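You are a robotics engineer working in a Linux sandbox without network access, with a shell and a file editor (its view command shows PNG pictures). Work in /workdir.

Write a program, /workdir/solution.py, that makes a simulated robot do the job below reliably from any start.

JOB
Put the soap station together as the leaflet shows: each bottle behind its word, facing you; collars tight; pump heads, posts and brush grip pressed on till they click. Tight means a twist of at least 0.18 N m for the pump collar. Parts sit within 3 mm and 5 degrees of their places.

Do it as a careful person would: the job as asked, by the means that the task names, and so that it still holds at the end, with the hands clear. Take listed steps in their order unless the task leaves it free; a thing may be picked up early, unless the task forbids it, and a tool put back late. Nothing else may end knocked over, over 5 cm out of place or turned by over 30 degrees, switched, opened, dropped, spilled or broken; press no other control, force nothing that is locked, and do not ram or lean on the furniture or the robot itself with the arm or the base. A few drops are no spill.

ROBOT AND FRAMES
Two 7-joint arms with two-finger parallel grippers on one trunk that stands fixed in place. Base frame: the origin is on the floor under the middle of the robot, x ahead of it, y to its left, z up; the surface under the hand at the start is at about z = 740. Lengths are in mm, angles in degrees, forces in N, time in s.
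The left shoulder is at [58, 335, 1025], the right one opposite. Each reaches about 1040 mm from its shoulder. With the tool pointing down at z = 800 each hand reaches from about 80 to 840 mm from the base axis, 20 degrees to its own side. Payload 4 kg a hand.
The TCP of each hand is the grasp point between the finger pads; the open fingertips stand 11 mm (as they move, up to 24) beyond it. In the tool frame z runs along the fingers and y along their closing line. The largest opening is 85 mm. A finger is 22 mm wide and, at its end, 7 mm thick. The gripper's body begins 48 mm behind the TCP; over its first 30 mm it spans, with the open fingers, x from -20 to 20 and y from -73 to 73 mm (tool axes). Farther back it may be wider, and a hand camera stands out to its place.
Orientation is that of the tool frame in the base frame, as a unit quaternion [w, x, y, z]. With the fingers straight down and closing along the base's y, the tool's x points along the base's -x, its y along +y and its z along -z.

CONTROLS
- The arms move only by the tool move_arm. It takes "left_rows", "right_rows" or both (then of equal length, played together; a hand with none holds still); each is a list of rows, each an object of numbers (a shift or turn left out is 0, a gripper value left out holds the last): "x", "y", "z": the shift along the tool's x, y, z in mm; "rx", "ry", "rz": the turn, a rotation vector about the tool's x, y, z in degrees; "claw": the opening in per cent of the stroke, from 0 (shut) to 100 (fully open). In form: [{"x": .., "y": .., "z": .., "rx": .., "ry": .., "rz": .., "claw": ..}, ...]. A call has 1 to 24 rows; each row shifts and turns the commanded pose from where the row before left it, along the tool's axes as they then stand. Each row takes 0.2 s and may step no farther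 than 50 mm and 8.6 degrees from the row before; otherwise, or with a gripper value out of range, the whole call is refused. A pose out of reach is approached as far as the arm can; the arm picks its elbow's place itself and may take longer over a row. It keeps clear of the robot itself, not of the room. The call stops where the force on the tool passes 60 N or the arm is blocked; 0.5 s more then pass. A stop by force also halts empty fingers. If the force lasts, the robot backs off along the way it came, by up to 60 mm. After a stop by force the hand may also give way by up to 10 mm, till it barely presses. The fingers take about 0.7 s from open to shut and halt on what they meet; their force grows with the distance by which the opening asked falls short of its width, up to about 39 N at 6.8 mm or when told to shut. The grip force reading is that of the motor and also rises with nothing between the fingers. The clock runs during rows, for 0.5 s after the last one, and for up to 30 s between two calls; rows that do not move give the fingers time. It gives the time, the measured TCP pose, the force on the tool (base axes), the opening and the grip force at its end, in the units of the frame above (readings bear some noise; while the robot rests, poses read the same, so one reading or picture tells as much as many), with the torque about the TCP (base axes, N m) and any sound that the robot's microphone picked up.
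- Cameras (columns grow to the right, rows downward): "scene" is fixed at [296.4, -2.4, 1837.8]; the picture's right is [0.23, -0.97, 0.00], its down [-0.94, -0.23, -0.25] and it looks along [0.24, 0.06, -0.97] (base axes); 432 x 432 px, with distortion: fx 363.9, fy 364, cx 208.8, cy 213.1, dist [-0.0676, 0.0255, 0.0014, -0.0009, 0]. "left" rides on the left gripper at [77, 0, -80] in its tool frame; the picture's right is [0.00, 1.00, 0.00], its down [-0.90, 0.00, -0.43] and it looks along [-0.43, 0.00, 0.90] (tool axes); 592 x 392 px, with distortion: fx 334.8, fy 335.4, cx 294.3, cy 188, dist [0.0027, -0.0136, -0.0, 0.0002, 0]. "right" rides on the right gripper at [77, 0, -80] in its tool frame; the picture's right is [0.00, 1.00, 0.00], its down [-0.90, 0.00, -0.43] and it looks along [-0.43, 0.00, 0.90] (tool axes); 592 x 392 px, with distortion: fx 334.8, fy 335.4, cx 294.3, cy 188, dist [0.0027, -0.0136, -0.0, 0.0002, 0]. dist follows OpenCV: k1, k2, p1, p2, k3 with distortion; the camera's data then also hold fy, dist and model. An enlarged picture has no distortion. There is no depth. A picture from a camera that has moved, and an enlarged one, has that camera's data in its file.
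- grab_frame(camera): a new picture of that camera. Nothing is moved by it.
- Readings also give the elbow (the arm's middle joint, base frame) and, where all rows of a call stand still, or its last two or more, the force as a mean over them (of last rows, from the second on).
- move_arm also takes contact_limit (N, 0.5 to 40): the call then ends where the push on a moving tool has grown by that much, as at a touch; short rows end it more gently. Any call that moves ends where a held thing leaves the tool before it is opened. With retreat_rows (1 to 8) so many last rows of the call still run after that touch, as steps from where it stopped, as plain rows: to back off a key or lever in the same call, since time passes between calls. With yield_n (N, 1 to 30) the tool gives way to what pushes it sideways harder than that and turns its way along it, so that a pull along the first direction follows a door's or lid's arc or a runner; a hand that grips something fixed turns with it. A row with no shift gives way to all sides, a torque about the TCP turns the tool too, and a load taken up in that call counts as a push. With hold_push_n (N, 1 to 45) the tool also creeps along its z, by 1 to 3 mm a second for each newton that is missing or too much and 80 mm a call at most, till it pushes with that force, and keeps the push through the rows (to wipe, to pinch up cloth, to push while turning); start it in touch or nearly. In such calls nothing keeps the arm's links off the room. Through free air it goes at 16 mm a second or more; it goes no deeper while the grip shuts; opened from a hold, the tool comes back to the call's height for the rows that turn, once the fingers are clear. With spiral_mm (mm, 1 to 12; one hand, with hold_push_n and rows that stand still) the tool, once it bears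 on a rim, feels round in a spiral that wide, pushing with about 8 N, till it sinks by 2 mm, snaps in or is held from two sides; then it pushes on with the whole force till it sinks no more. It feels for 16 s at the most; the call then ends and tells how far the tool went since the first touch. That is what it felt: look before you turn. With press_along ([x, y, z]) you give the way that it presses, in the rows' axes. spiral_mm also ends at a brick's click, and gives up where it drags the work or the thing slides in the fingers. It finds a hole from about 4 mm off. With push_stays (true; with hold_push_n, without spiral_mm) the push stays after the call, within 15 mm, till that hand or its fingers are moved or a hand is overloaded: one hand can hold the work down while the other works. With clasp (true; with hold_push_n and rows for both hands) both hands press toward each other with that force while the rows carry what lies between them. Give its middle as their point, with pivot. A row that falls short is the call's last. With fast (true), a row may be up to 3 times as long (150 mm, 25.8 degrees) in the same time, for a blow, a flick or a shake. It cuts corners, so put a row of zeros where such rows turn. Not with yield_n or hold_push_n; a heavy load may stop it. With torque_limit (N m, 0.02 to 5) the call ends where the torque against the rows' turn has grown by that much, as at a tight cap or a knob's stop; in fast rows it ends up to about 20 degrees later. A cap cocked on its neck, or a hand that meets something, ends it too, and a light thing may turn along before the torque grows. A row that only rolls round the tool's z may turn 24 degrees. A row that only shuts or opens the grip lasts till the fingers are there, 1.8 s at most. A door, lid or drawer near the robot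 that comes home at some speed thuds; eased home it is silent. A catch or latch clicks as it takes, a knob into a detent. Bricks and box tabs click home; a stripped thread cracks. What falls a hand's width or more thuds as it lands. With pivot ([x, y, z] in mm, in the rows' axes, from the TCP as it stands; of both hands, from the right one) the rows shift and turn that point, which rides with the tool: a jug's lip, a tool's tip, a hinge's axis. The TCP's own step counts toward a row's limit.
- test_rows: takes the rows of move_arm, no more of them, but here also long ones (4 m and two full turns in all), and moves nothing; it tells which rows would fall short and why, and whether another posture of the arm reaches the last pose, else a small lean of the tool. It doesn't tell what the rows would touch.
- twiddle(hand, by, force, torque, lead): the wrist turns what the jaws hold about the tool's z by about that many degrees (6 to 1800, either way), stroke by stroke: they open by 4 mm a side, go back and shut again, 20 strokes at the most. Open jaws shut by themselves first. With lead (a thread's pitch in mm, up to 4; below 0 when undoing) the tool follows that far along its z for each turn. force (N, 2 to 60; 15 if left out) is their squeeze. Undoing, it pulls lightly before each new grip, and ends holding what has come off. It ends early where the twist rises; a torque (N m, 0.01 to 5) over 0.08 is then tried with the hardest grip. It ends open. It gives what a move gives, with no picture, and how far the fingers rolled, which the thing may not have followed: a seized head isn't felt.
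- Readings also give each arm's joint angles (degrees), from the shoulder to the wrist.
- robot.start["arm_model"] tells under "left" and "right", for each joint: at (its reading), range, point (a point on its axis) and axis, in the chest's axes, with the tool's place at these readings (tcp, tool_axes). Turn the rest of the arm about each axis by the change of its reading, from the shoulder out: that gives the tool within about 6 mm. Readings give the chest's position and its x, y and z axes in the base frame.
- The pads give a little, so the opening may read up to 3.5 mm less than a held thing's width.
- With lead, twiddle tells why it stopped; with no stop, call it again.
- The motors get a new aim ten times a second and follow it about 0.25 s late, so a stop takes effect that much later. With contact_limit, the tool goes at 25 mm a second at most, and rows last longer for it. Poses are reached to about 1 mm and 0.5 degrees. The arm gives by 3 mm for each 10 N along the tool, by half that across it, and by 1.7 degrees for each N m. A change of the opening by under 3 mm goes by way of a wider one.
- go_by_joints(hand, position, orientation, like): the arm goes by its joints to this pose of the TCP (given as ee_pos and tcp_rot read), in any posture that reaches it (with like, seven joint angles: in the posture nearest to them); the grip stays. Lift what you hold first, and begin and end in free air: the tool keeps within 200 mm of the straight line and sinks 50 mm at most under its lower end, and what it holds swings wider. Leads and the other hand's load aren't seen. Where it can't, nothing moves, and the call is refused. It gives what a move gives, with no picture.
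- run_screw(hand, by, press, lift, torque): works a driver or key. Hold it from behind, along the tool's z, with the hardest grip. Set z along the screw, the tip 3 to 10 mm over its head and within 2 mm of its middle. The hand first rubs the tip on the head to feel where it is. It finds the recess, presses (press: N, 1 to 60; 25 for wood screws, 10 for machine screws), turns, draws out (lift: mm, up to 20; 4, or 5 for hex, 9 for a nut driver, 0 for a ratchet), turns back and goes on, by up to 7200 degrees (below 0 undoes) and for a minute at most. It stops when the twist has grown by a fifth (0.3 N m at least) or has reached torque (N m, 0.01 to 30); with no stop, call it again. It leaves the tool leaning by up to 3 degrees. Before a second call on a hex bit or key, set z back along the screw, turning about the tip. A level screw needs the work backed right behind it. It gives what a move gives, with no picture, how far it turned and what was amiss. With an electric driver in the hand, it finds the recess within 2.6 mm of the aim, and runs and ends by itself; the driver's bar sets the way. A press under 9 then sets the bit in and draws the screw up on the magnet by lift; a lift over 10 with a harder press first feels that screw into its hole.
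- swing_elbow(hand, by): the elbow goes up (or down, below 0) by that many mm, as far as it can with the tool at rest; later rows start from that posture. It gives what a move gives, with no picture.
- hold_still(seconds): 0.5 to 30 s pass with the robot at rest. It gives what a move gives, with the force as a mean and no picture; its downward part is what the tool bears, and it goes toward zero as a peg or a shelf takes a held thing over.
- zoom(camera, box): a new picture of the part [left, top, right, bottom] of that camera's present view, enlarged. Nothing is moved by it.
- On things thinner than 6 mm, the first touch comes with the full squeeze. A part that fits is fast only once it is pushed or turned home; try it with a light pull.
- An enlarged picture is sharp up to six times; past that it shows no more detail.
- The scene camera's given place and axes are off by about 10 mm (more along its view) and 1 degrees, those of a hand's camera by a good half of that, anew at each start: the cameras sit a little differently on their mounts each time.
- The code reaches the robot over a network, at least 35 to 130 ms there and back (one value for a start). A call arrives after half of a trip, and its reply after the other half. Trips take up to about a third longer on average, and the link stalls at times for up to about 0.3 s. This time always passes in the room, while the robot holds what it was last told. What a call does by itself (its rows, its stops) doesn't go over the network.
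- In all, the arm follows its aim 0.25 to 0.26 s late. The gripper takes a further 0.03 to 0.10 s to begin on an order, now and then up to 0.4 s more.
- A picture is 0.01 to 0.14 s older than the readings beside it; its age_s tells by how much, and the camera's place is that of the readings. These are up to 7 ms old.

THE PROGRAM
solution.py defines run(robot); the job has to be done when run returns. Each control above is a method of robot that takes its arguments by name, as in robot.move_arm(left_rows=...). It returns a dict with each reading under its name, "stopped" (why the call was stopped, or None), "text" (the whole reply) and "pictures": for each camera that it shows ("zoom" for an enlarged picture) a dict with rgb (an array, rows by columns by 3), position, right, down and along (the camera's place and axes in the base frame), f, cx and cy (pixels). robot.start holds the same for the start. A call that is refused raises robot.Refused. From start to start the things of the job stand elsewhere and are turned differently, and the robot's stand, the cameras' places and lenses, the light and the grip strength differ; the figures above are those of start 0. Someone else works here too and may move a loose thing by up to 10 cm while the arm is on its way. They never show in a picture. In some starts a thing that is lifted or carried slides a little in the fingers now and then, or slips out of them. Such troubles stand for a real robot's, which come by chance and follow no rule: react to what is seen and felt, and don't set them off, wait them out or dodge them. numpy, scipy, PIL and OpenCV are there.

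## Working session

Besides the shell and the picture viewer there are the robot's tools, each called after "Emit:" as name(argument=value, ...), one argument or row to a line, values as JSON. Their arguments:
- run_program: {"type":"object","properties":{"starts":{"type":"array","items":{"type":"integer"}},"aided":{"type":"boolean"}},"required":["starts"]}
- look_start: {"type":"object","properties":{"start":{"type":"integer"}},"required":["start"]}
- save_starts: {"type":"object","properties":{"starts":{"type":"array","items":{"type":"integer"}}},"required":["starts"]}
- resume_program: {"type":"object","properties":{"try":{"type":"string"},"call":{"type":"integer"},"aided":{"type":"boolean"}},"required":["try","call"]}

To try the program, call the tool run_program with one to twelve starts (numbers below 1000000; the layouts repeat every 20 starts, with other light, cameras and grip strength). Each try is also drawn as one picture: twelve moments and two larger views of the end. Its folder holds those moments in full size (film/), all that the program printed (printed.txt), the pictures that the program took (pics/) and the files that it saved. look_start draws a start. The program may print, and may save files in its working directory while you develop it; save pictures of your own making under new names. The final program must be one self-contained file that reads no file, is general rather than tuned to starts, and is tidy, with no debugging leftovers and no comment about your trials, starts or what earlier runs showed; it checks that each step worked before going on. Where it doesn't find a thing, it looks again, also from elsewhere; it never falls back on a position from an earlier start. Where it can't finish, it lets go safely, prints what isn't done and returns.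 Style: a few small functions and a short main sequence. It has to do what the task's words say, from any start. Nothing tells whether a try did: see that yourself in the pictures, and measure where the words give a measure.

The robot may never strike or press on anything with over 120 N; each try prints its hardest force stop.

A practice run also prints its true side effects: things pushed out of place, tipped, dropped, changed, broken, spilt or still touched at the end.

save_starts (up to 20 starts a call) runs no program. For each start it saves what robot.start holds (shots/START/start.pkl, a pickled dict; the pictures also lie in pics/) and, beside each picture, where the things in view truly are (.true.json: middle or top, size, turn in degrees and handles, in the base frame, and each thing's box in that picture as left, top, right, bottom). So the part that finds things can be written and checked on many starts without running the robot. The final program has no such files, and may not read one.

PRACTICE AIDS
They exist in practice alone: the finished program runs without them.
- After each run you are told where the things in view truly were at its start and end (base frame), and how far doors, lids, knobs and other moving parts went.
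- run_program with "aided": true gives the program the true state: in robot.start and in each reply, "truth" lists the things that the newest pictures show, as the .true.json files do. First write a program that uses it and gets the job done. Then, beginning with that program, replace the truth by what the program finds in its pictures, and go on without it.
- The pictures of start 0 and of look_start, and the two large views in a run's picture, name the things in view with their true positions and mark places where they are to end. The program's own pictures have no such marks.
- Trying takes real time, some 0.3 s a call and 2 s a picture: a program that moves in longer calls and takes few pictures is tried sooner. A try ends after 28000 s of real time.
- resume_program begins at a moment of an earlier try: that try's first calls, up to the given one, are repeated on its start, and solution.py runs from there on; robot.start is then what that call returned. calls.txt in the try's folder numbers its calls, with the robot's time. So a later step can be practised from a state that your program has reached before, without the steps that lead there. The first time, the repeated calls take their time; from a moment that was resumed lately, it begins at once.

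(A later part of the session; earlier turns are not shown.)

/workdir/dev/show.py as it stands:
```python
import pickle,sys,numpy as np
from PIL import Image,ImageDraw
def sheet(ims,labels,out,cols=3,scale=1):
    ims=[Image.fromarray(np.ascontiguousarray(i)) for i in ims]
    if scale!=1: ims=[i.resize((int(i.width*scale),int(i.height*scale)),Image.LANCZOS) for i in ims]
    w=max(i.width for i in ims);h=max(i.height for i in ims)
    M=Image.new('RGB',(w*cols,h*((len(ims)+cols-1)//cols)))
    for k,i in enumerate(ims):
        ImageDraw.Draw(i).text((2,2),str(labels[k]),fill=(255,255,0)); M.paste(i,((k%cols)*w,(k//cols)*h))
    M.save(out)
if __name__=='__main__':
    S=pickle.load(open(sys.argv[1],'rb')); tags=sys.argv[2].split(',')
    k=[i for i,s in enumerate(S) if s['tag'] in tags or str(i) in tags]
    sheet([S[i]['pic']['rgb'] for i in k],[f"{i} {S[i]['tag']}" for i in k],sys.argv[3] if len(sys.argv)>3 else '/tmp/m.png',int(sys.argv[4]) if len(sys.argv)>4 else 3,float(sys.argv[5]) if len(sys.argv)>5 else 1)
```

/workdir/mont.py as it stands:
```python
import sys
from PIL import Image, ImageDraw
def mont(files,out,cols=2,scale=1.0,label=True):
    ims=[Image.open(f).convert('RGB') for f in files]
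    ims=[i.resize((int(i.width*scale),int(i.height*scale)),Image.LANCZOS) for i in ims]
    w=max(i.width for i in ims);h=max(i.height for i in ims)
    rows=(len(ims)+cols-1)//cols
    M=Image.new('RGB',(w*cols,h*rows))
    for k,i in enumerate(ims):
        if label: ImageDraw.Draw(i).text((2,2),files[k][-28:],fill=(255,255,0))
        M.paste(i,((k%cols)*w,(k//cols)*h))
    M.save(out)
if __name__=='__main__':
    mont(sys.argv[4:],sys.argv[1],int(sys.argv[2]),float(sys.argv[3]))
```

View /tmp/m.png

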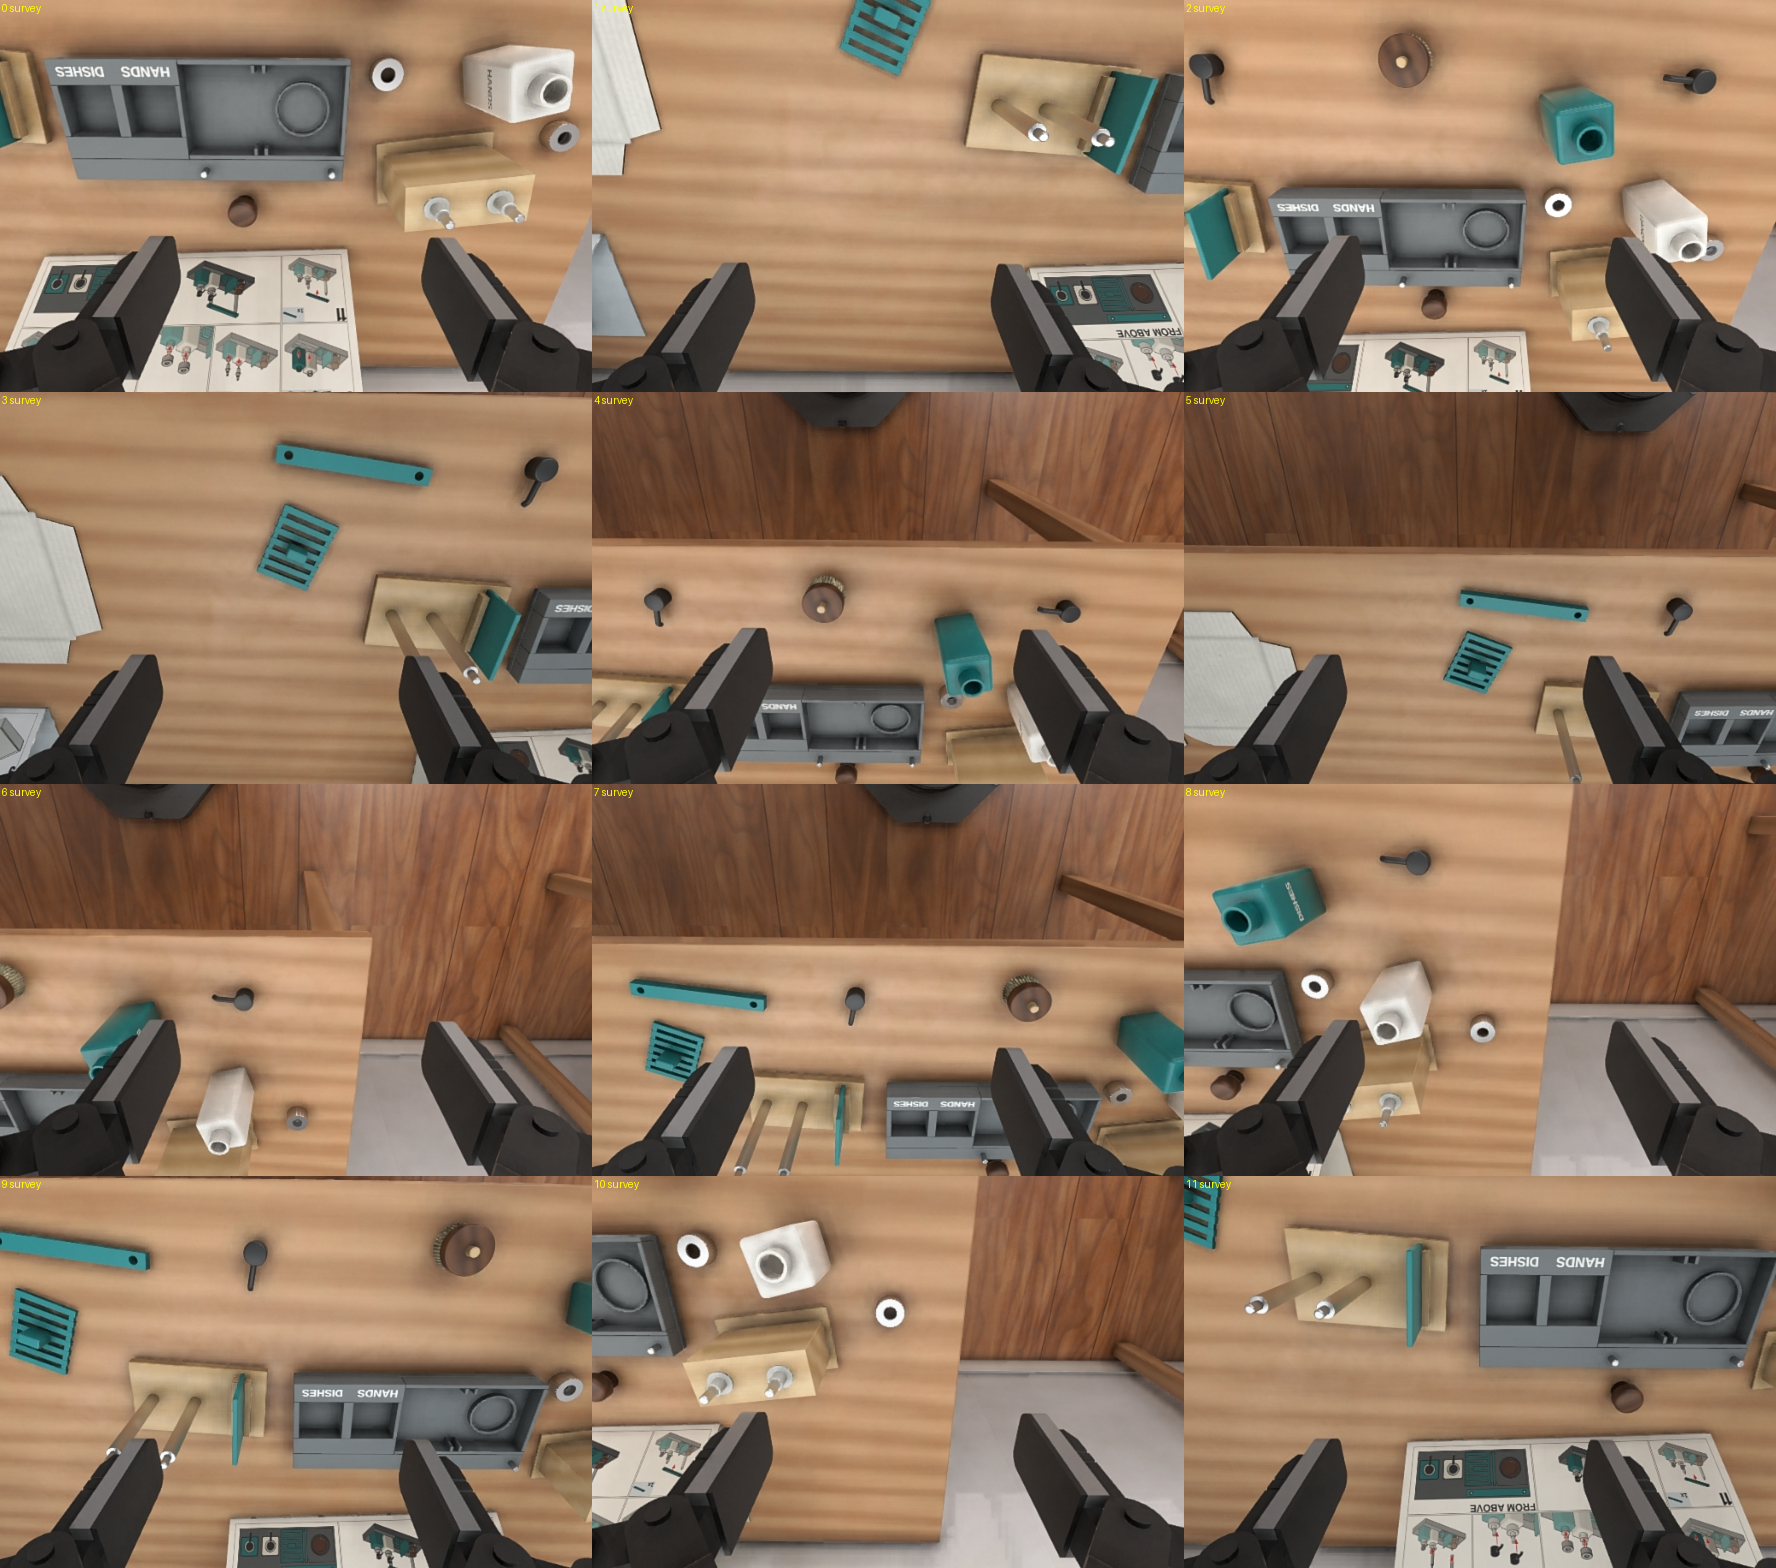

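```bash
cd /workdir; cat > dev/layouts.py <<'E'
import json,glob,numpy as np
def layout(k):
    out=[]
    for f in sorted(glob.glob(f'/workdir/shots/{k}/pics/*.true.json')):
        d=json.load(open(f)); d=d if isinstance(d,list) else d.get('things',d)
        for t in d:
            if not any(o['name']==t['name'] and np.hypot(*(np.array(o['centre'])-t['centre'])[:2])<5 for o in out): out.append(t)
    return out
if __name__=='__main__':
    for k in range(20):
        print(k,' '.join(f"{t['name'].split()[-1][:4] if 'bottle' not in t['name'] and 'head' not in t['name'] else t['name'][:5]}({t['centre'][0]:.0f},{t['centre'][1]:.0f},{t['yaw']:.0f})" for t in sorted(layout(k),key=lambda t:t['name'])))
E
python dev/layouts.py; python - <<'E'
import pickle
s=pickle.load(open('/workdir/shots/0/start.pkl','rb'))
print(s.keys()); print(s['arm_model'])
E
```

```text
0 grip(736,63,121) brush(408,51,24) rail(413,-363,82) coll(639,431,-13) coll(573,223,167) pump (429,-166,79) pump (426,346,-5) inse(680,325,97) inse(687,265,97) post(597,-248,86) post(593,-301,86) base(623,30,-90) divi(601,-188,-94) grat(510,-423,-113) teal (463,220,-170) white(574,335,15)
1 grip(583,-388,50) brush(322,6,82) rail(384,-98,161) coll(691,216,149) coll(325,322,-130) pump (439,97,133) pump (443,177,10) inse(563,367,90) inse(563,307,90) post(500,-255,81) post(491,-308,81) base(554,12,-93) divi(510,-196,-99) grat(463,-458,-154) teal (452,297,45) white(353,459,-76)
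2 grip(330,-386,-69) brush(371,-262,97) rail(371,-20,-60) coll(278,-26,-6) coll(288,-170,148) pump (417,170,-6) pump (334,101,-68) inse(616,309,125) inse(651,260,125) post(485,-302,74) post(471,-353,74) base(523,-20,-90) divi(502,-244,-106) grat(474,-460,106) teal (336,176,-35) white(512,372,-108)
3 grip(388,177,-166) brush(404,57,-113) rail(355,-183,-107) coll(551,414,73) coll(381,-16,129) pump (376,465,-2) pump (339,366,160) inse(646,444,88) inse(643,384,88) post(517,-168,88) post(515,-221,88) base(549,114,79) divi(519,-108,-92) grat(391,-361,156) teal (523,336,-93) white(441,507,-60)
4 grip(378,-350,74) brush(364,-226,153) rail(308,-383,-85) coll(314,10,49) coll(310,352,42) pump (362,-72,-95) pump (389,37,61) inse(521,208,88) inse(518,148,88) post(607,-361,97) post(613,-414,97) base(532,-63,91) divi(599,-302,-83) grat(544,-569,120) teal (418,156,-10) white(446,358,-51)
5 grip(468,-131,172) brush(500,-455,99) rail(422,-273,167) coll(646,348,-152) coll(482,90,-73) pump (357,64,174) pump (344,199,90) inse(596,237,109) inse(615,181,109) post(604,-310,91) post(605,-363,91) base(598,-48,-93) divi(603,-250,-89) grat(379,-464,-42) teal (437,224,82) white(386,325,-65)
6 grip(740,98,-80) brush(509,-217,-124) rail(446,14,46) coll(466,172,-99) coll(408,148,131) pump (487,351,-97) pump (737,-25,-178) inse(664,331,105) inse(680,273,105) post(691,-268,102) post(701,-320,102) base(618,54,-88) divi(678,-209,-78) grat(485,-381,135) teal (550,279,-48) white(443,435,-173)
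7 grip(352,-400,67) brush(418,-277,-80) rail(394,-136,123) coll(433,84,-167) coll(491,-241,13) pump (394,289,117) pump (341,123,-12) inse(607,276,85) inse(602,216,85) post(623,-352,83) post(616,-405,83) base(613,0,-92) divi(630,-293,-97) grat(484,-427,165) teal (459,181,37) white(474,321,24)
8 grip(342,-135,-15) brush(394,-69,179) rail(281,-175,85) coll(332,293,37) coll(308,-35,-177) pump (474,350,133) pump (398,316,139) inse(565,461,98) inse(573,402,98) post(567,-120,77) post(555,-172,77) base(555,153,-92) divi(580,-62,-103) grat(339,-339,-77) teal (386,393,-96) white(405,545,-125)
9 grip(393,-263,154) brush(505,-152,120) rail(297,-286,-74) coll(418,261,-74) coll(286,-54,4) pump (297,156,-133) pump (388,-155,-163) inse(610,189,89) inse(609,129,89) post(510,-378,80) post(501,-430,80) base(475,-22,178) divi(521,-319,-100) grat(367,-437,121) teal (498,115,41) white(323,366,-178)
10 grip(378,-151,-3) brush(644,-417,89) rail(392,-280,39) coll(740,323,134) coll(413,-61,145) pump (399,71,112) pump (289,85,-58) inse(555,330,90) inse(555,270,90) post(549,-258,85) post(544,-311,85) base(531,14,-86) divi(554,-198,-95) grat(381,-445,71) teal (377,224,-138) white(440,348,42)
11 grip(311,-290,117) brush(384,-370,-2) rail(328,10,-59) coll(358,521,90) coll(341,129,37) pump (365,264,156) pump (265,-172,7) inse(559,348,90) inse(559,288,90) post(604,-245,92) post(606,-298,92) base(503,67,-87) divi(602,-185,-88) grat(424,-263,-55) teal (468,273,-89) white(379,400,-104)
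12 grip(702,-367,167) brush(353,-427,154) rail(417,-60,-80) coll(485,296,105) coll(349,-124,-159) pump (338,-329,-40) pump (285,-17,48) inse(587,258,74) inse(571,201,74) post(511,-358,94) post(515,-411,94) base(548,-39,-94) divi(507,-299,-86) grat(470,-582,-49) teal (467,221,74) white(363,202,-74)
13 grip(431,-166,162) brush(321,-254,106) rail(328,-456,-108) coll(535,348,-15) coll(290,276,174) pump (426,-80,-2) pump (307,-158,-74) inse(596,254,76) inse(582,196,76) post(596,-372,92) post(597,-425,92) base(562,-42,93) divi(594,-313,-88) grat(427,-470,-179) teal (381,153,-54) white(438,310,111)
14 grip(344,-207,-83) brush(348,-108,9) rail(278,-152,85) coll(419,134,157) coll(292,85,-84) pump (399,335,21) pump (352,192,168) inse(491,435,116) inse(518,381,116) post(516,-162,87) post(513,-215,87) base(535,113,-89) divi(519,-102,-93) grat(512,-349,104) teal (254,409,146) white(270,498,-104)
15 grip(442,-258,89) brush(478,-327,158) rail(311,-197,-103) coll(338,92,83) coll(598,96,71) pump (622,20,39) pump (633,-83,-176) inse(560,287,95) inse(565,227,95) post(601,-310,85) post(596,-363,85) base(458,-1,-88) divi(606,-251,-95) grat(385,-441,58) teal (449,249,-170) white(562,429,155)
16 grip(488,6,-120) brush(529,-286,-180) rail(419,-187,-99) coll(463,439,-107) coll(440,243,101) pump (491,-91,36) pump (395,-27,11) inse(673,317,90) inse(674,257,90) post(660,-302,87) post(657,-355,87) base(636,0,91) divi(663,-242,-93) grat(446,-432,133) teal (521,204,104) white(581,454,-107)
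17 grip(414,-226,-46) brush(540,-286,172) rail(435,-20,44) coll(410,290,163) coll(520,211,143) pump (507,137,35) pump (422,132,-64) inse(661,424,100) inse(671,365,100) post(645,-210,87) post(642,-263,87) base(658,68,-86) divi(648,-150,-93) grat(618,-417,-119) teal (548,300,-149) white(470,413,3)
18 grip(495,-375,-170) brush(421,-197,-168) rail(312,-200,123) coll(339,-82,52) coll(355,79,109) pump (334,218,14) pump (425,-264,104) inse(519,357,97) inse(526,297,97) post(578,-240,55) post(548,-283,55) base(472,58,-92) divi(612,-191,-125) grat(390,-402,36) teal (431,261,-90) white(316,440,86)
19 grip(512,-347,-157) brush(573,-223,169) rail(410,-183,90) coll(603,269,161) coll(595,132,152) pump (596,339,-61) pump (512,27,-41) inse(742,308,89) inse(741,248,89) post(737,-248,110) post(755,-298,110) base(723,35,90) divi(716,-192,-70) grat(501,-107,-170) teal (513,166,69) white(718,431,-86)
dict_keys(['stopped', 'text', 't', 'left_ee_pos', 'left_tcp_rot', 'left_force', 'left_ft_torque', 'left_grip_width', 'left_grip_force', 'left_joint angles', 'left_elbow', 'right_ee_pos', 'right_tcp_rot', 'right_force', 'right_ft_torque', 'right_grip_width', 'right_grip_force', 'right_joint angles', 'right_elbow', 'chest position', 'chest axes', 'pictures', 'arm_model'])
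{'left': {'at': [-19.06, 21.48, -38.88, 91.87, 14.02, 71.61, 157.68], 'range': [[-175.0, 175.0], [-126.0, 126.0], [-175.0, 175.0], [2.0, 145.0], [-175.0, 175.0], [-117.0, 117.0], [-175.0, 175.0]], 'point': [[60.0, 330.0, -128.4], [58.2, 335.1, 0.0], [129.0, 366.3, 195.8], [199.9, 385.5, 393.0], [381.0, 304.5, 328.7], [473.9, 266.2, 295.3], [473.9, 266.0, 127.9]], 'axis': [[0.0, 0.0, -1.0], [-0.3265, 0.9452, 0.0], [0.3461, 0.1196, 0.9305], [0.2978, 0.9266, -0.2298], [0.8779, -0.3604, -0.3153], [0.3798, 0.9251, 0.0001], [0.0001, 0.0, -1.0]], 'slides': [False, False, False, False, False, False, False], 'tcp': [473.9, 266.0, -14.2], 'tool_axes': [[-1.0, 0.0, -0.0001], [0.0, 1.0, 0.0], [0.0001, 0.0, -1.0]]}, 'right': {'at': [-12.46, 32.12, -50.34, 81.21, 24.73, 78.08, 141.41], 'range': [[-175.0, 175.0], [-126.0, 126.0], [-175.0, 175.0], [2.0, 145.0], [-175.0, 175.0], [-117.0, 117.0], [-175.0, 175.0]], 'point': [[60.0, -330.0, -128.4], [58.8, -335.2, 0.0], [166.7, -365.6, 178.2], [272.8, -384.9, 359.0], [429.0, -252.8, 318.6], [510.0, -188.1, 296.8], [509.9, -187.9, 129.3]], 'axis': [[0.0, 0.0, 1.0], [0.2157, 0.9765, 0.0], [-0.5192, 0.1147, -0.8469], [-0.4989, 0.7639, 0.4094], [-0.7651, -0.6101, 0.206], [-0.6235, 0.7818, 0.0], [-0.0004, -0.0004, 1.0]], 'slides': [False, False, False, False, False, False, False], 'tcp': [510.0, -187.8, -12.7], 'tool_axes': [[-1.0, 0.0003, -0.0004], [0.0003, 1.0, 0.0004], [0.0004, 0.0004, -1.0]]}}
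```

```bash
cd /workdir; python mont.py /tmp/m.png 5 0.9 $(for k in $(seq 0 19); do echo shots/$k/pics/000_scene.png; done)
```

```text
(no output)
```

View /tmp/m.png

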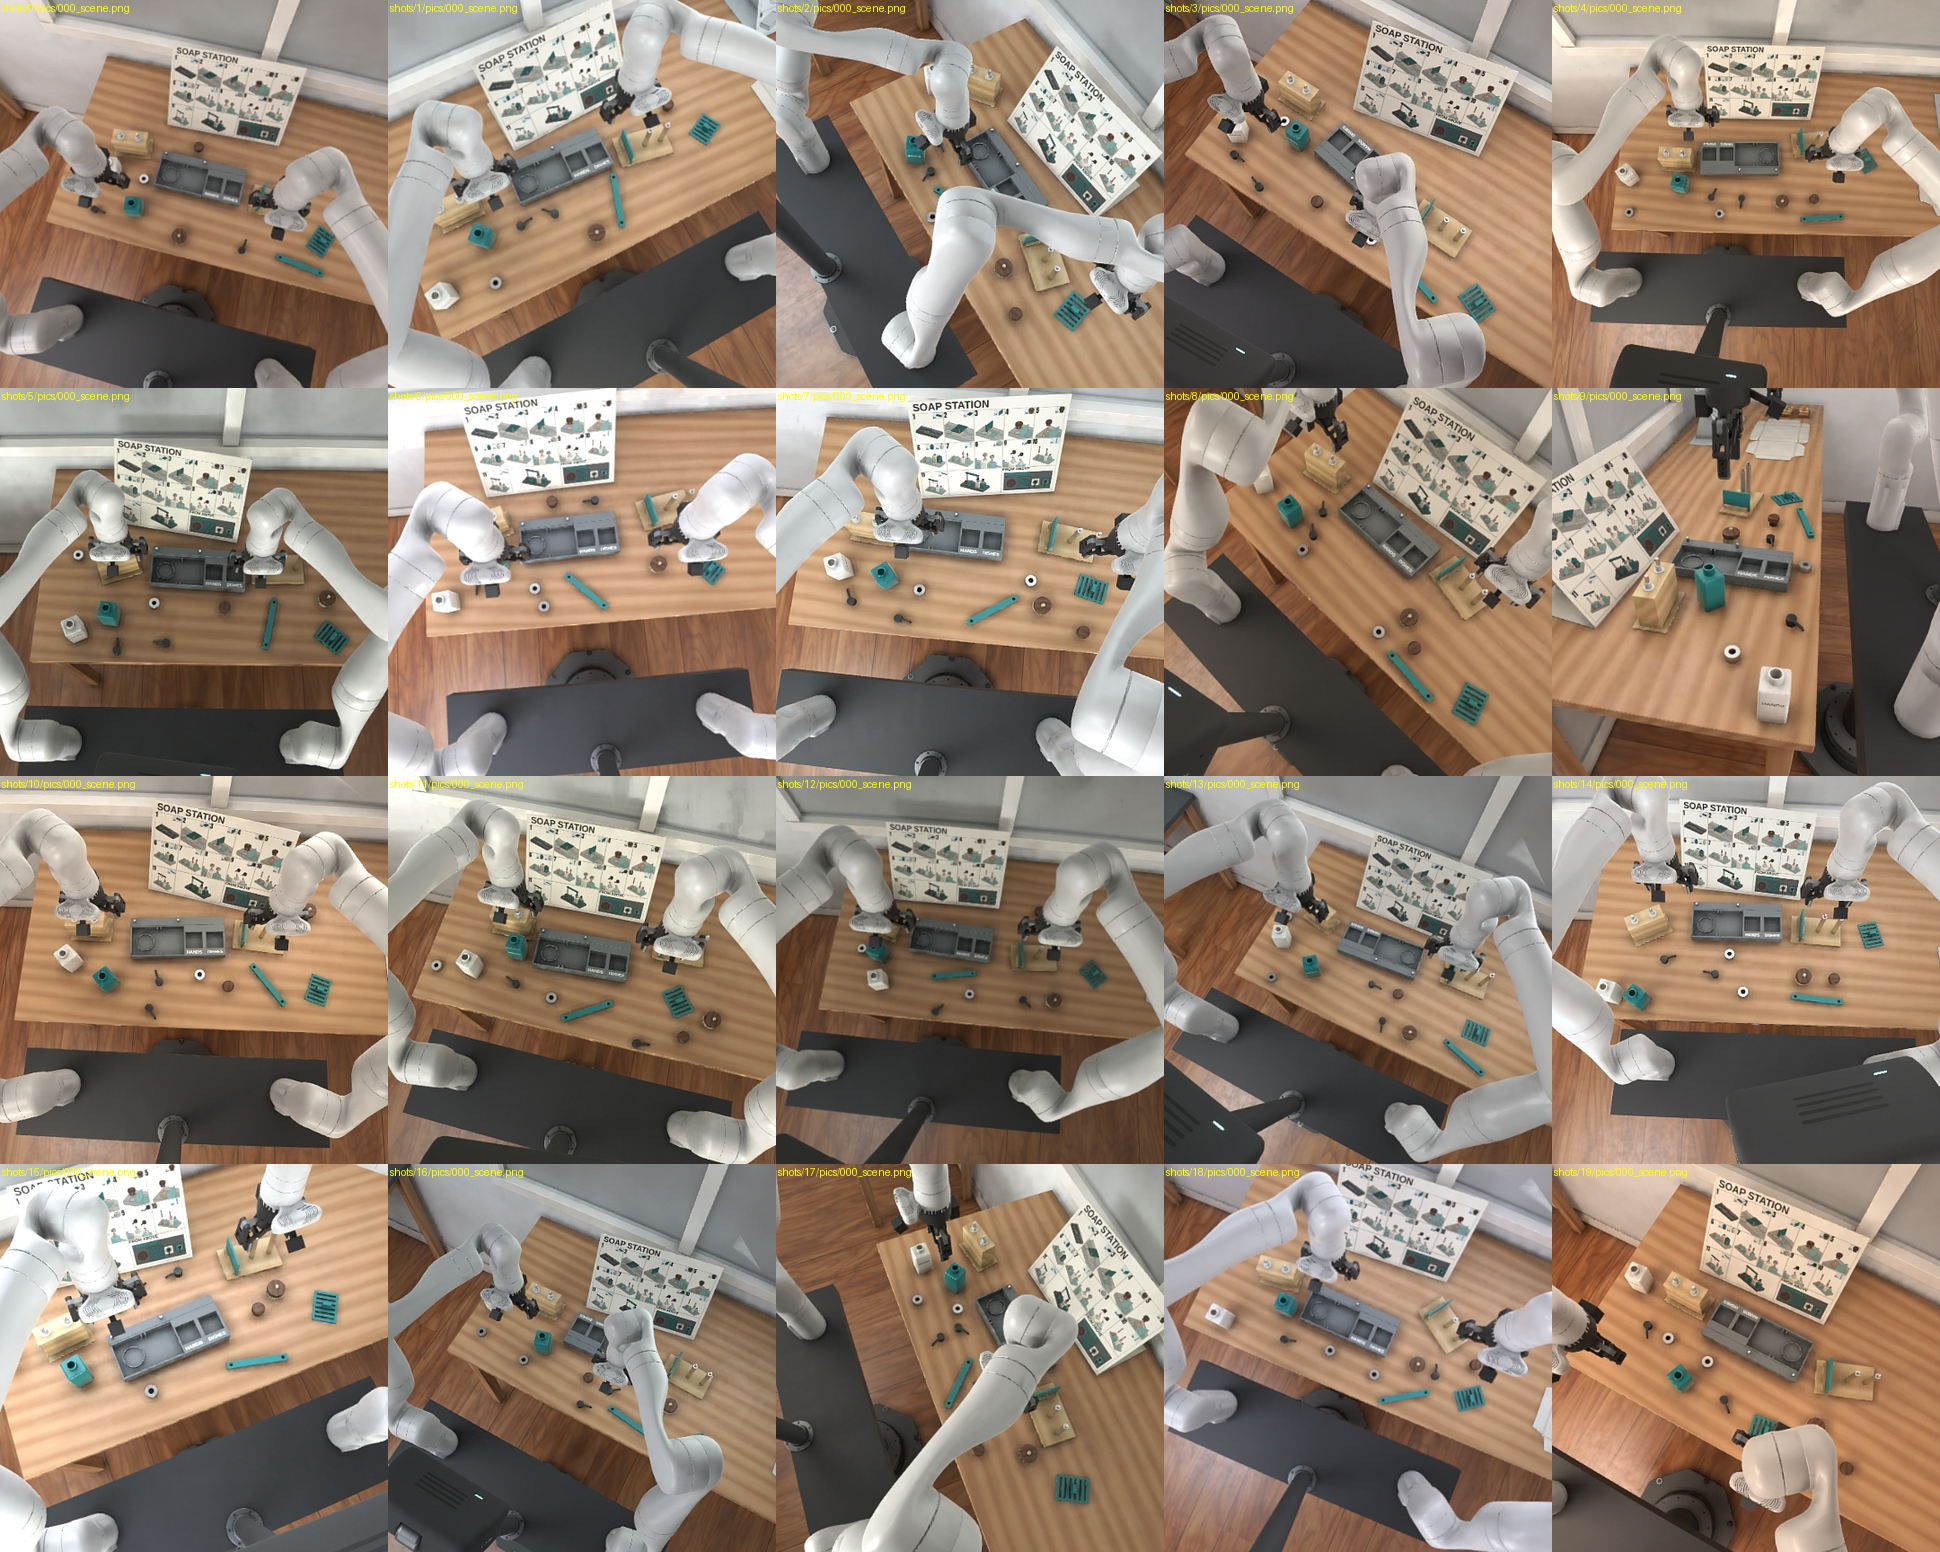

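```bash
cd /workdir; python - <<'E'
import pickle,sys
sys.path.insert(0,'dev')
from show import sheet
S=pickle.load(open('runs/008_start0/snaps.pkl','rb'))
print([(i,s['tag']) for i,s in enumerate(S)])
k=[i for i in range(len(S)) if i%6 in (0,1,3)]
sheet([S[i]['pic']['rgb'] for i in k[:12]],[f"{i} {S[i]['tag']}" for i in k[:12]],'/tmp/m.png',3,1)
sheet([S[i]['pic']['rgb'] for i in k[12:27]],[f"{i} {S[i]['tag']}" for i in k[12:27]],'/tmp/m2.png',3,1)
E
```

```text
[(0, 'grate'), (1, 'grate'), (2, 'grate'), (3, 'grate'), (4, 'grate'), (5, 'left'), (6, 'div'), (7, 'div'), (8, 'div'), (9, 'div'), (10, 'div'), (11, 'left'), (12, 'brush'), (13, 'brush'), (14, 'brush'), (15, 'brush'), (16, 'brush'), (17, 'left'), (18, 'grip'), (19, 'grip'), (20, 'grip'), (21, 'grip'), (22, 'grip'), (23, 'left'), (24, 'white'), (25, 'white'), (26, 'white'), (27, 'white'), (28, 'white'), (29, 'left'), (30, 'teal'), (31, 'teal'), (32, 'teal'), (33, 'teal'), (34, 'teal'), (35, 'left'), (36, 'insert'), (37, 'insert'), (38, 'insert'), (39, 'insert'), (40, 'insert'), (41, 'left'), (42, 'collar'), (43, 'collar'), (44, 'collar'), (45, 'collar'), (46, 'collar'), (47, 'left'), (48, 'head'), (49, 'head'), (50, 'head'), (51, 'head'), (52, 'head'), (53, 'left'), (54, 'post'), (55, 'post'), (56, 'post'), (57, 'post'), (58, 'post'), (59, 'left'), (60, 'post'), (61, 'post'), (62, 'post'), (63, 'post'), (64, 'post'), (65, 'left')]
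```

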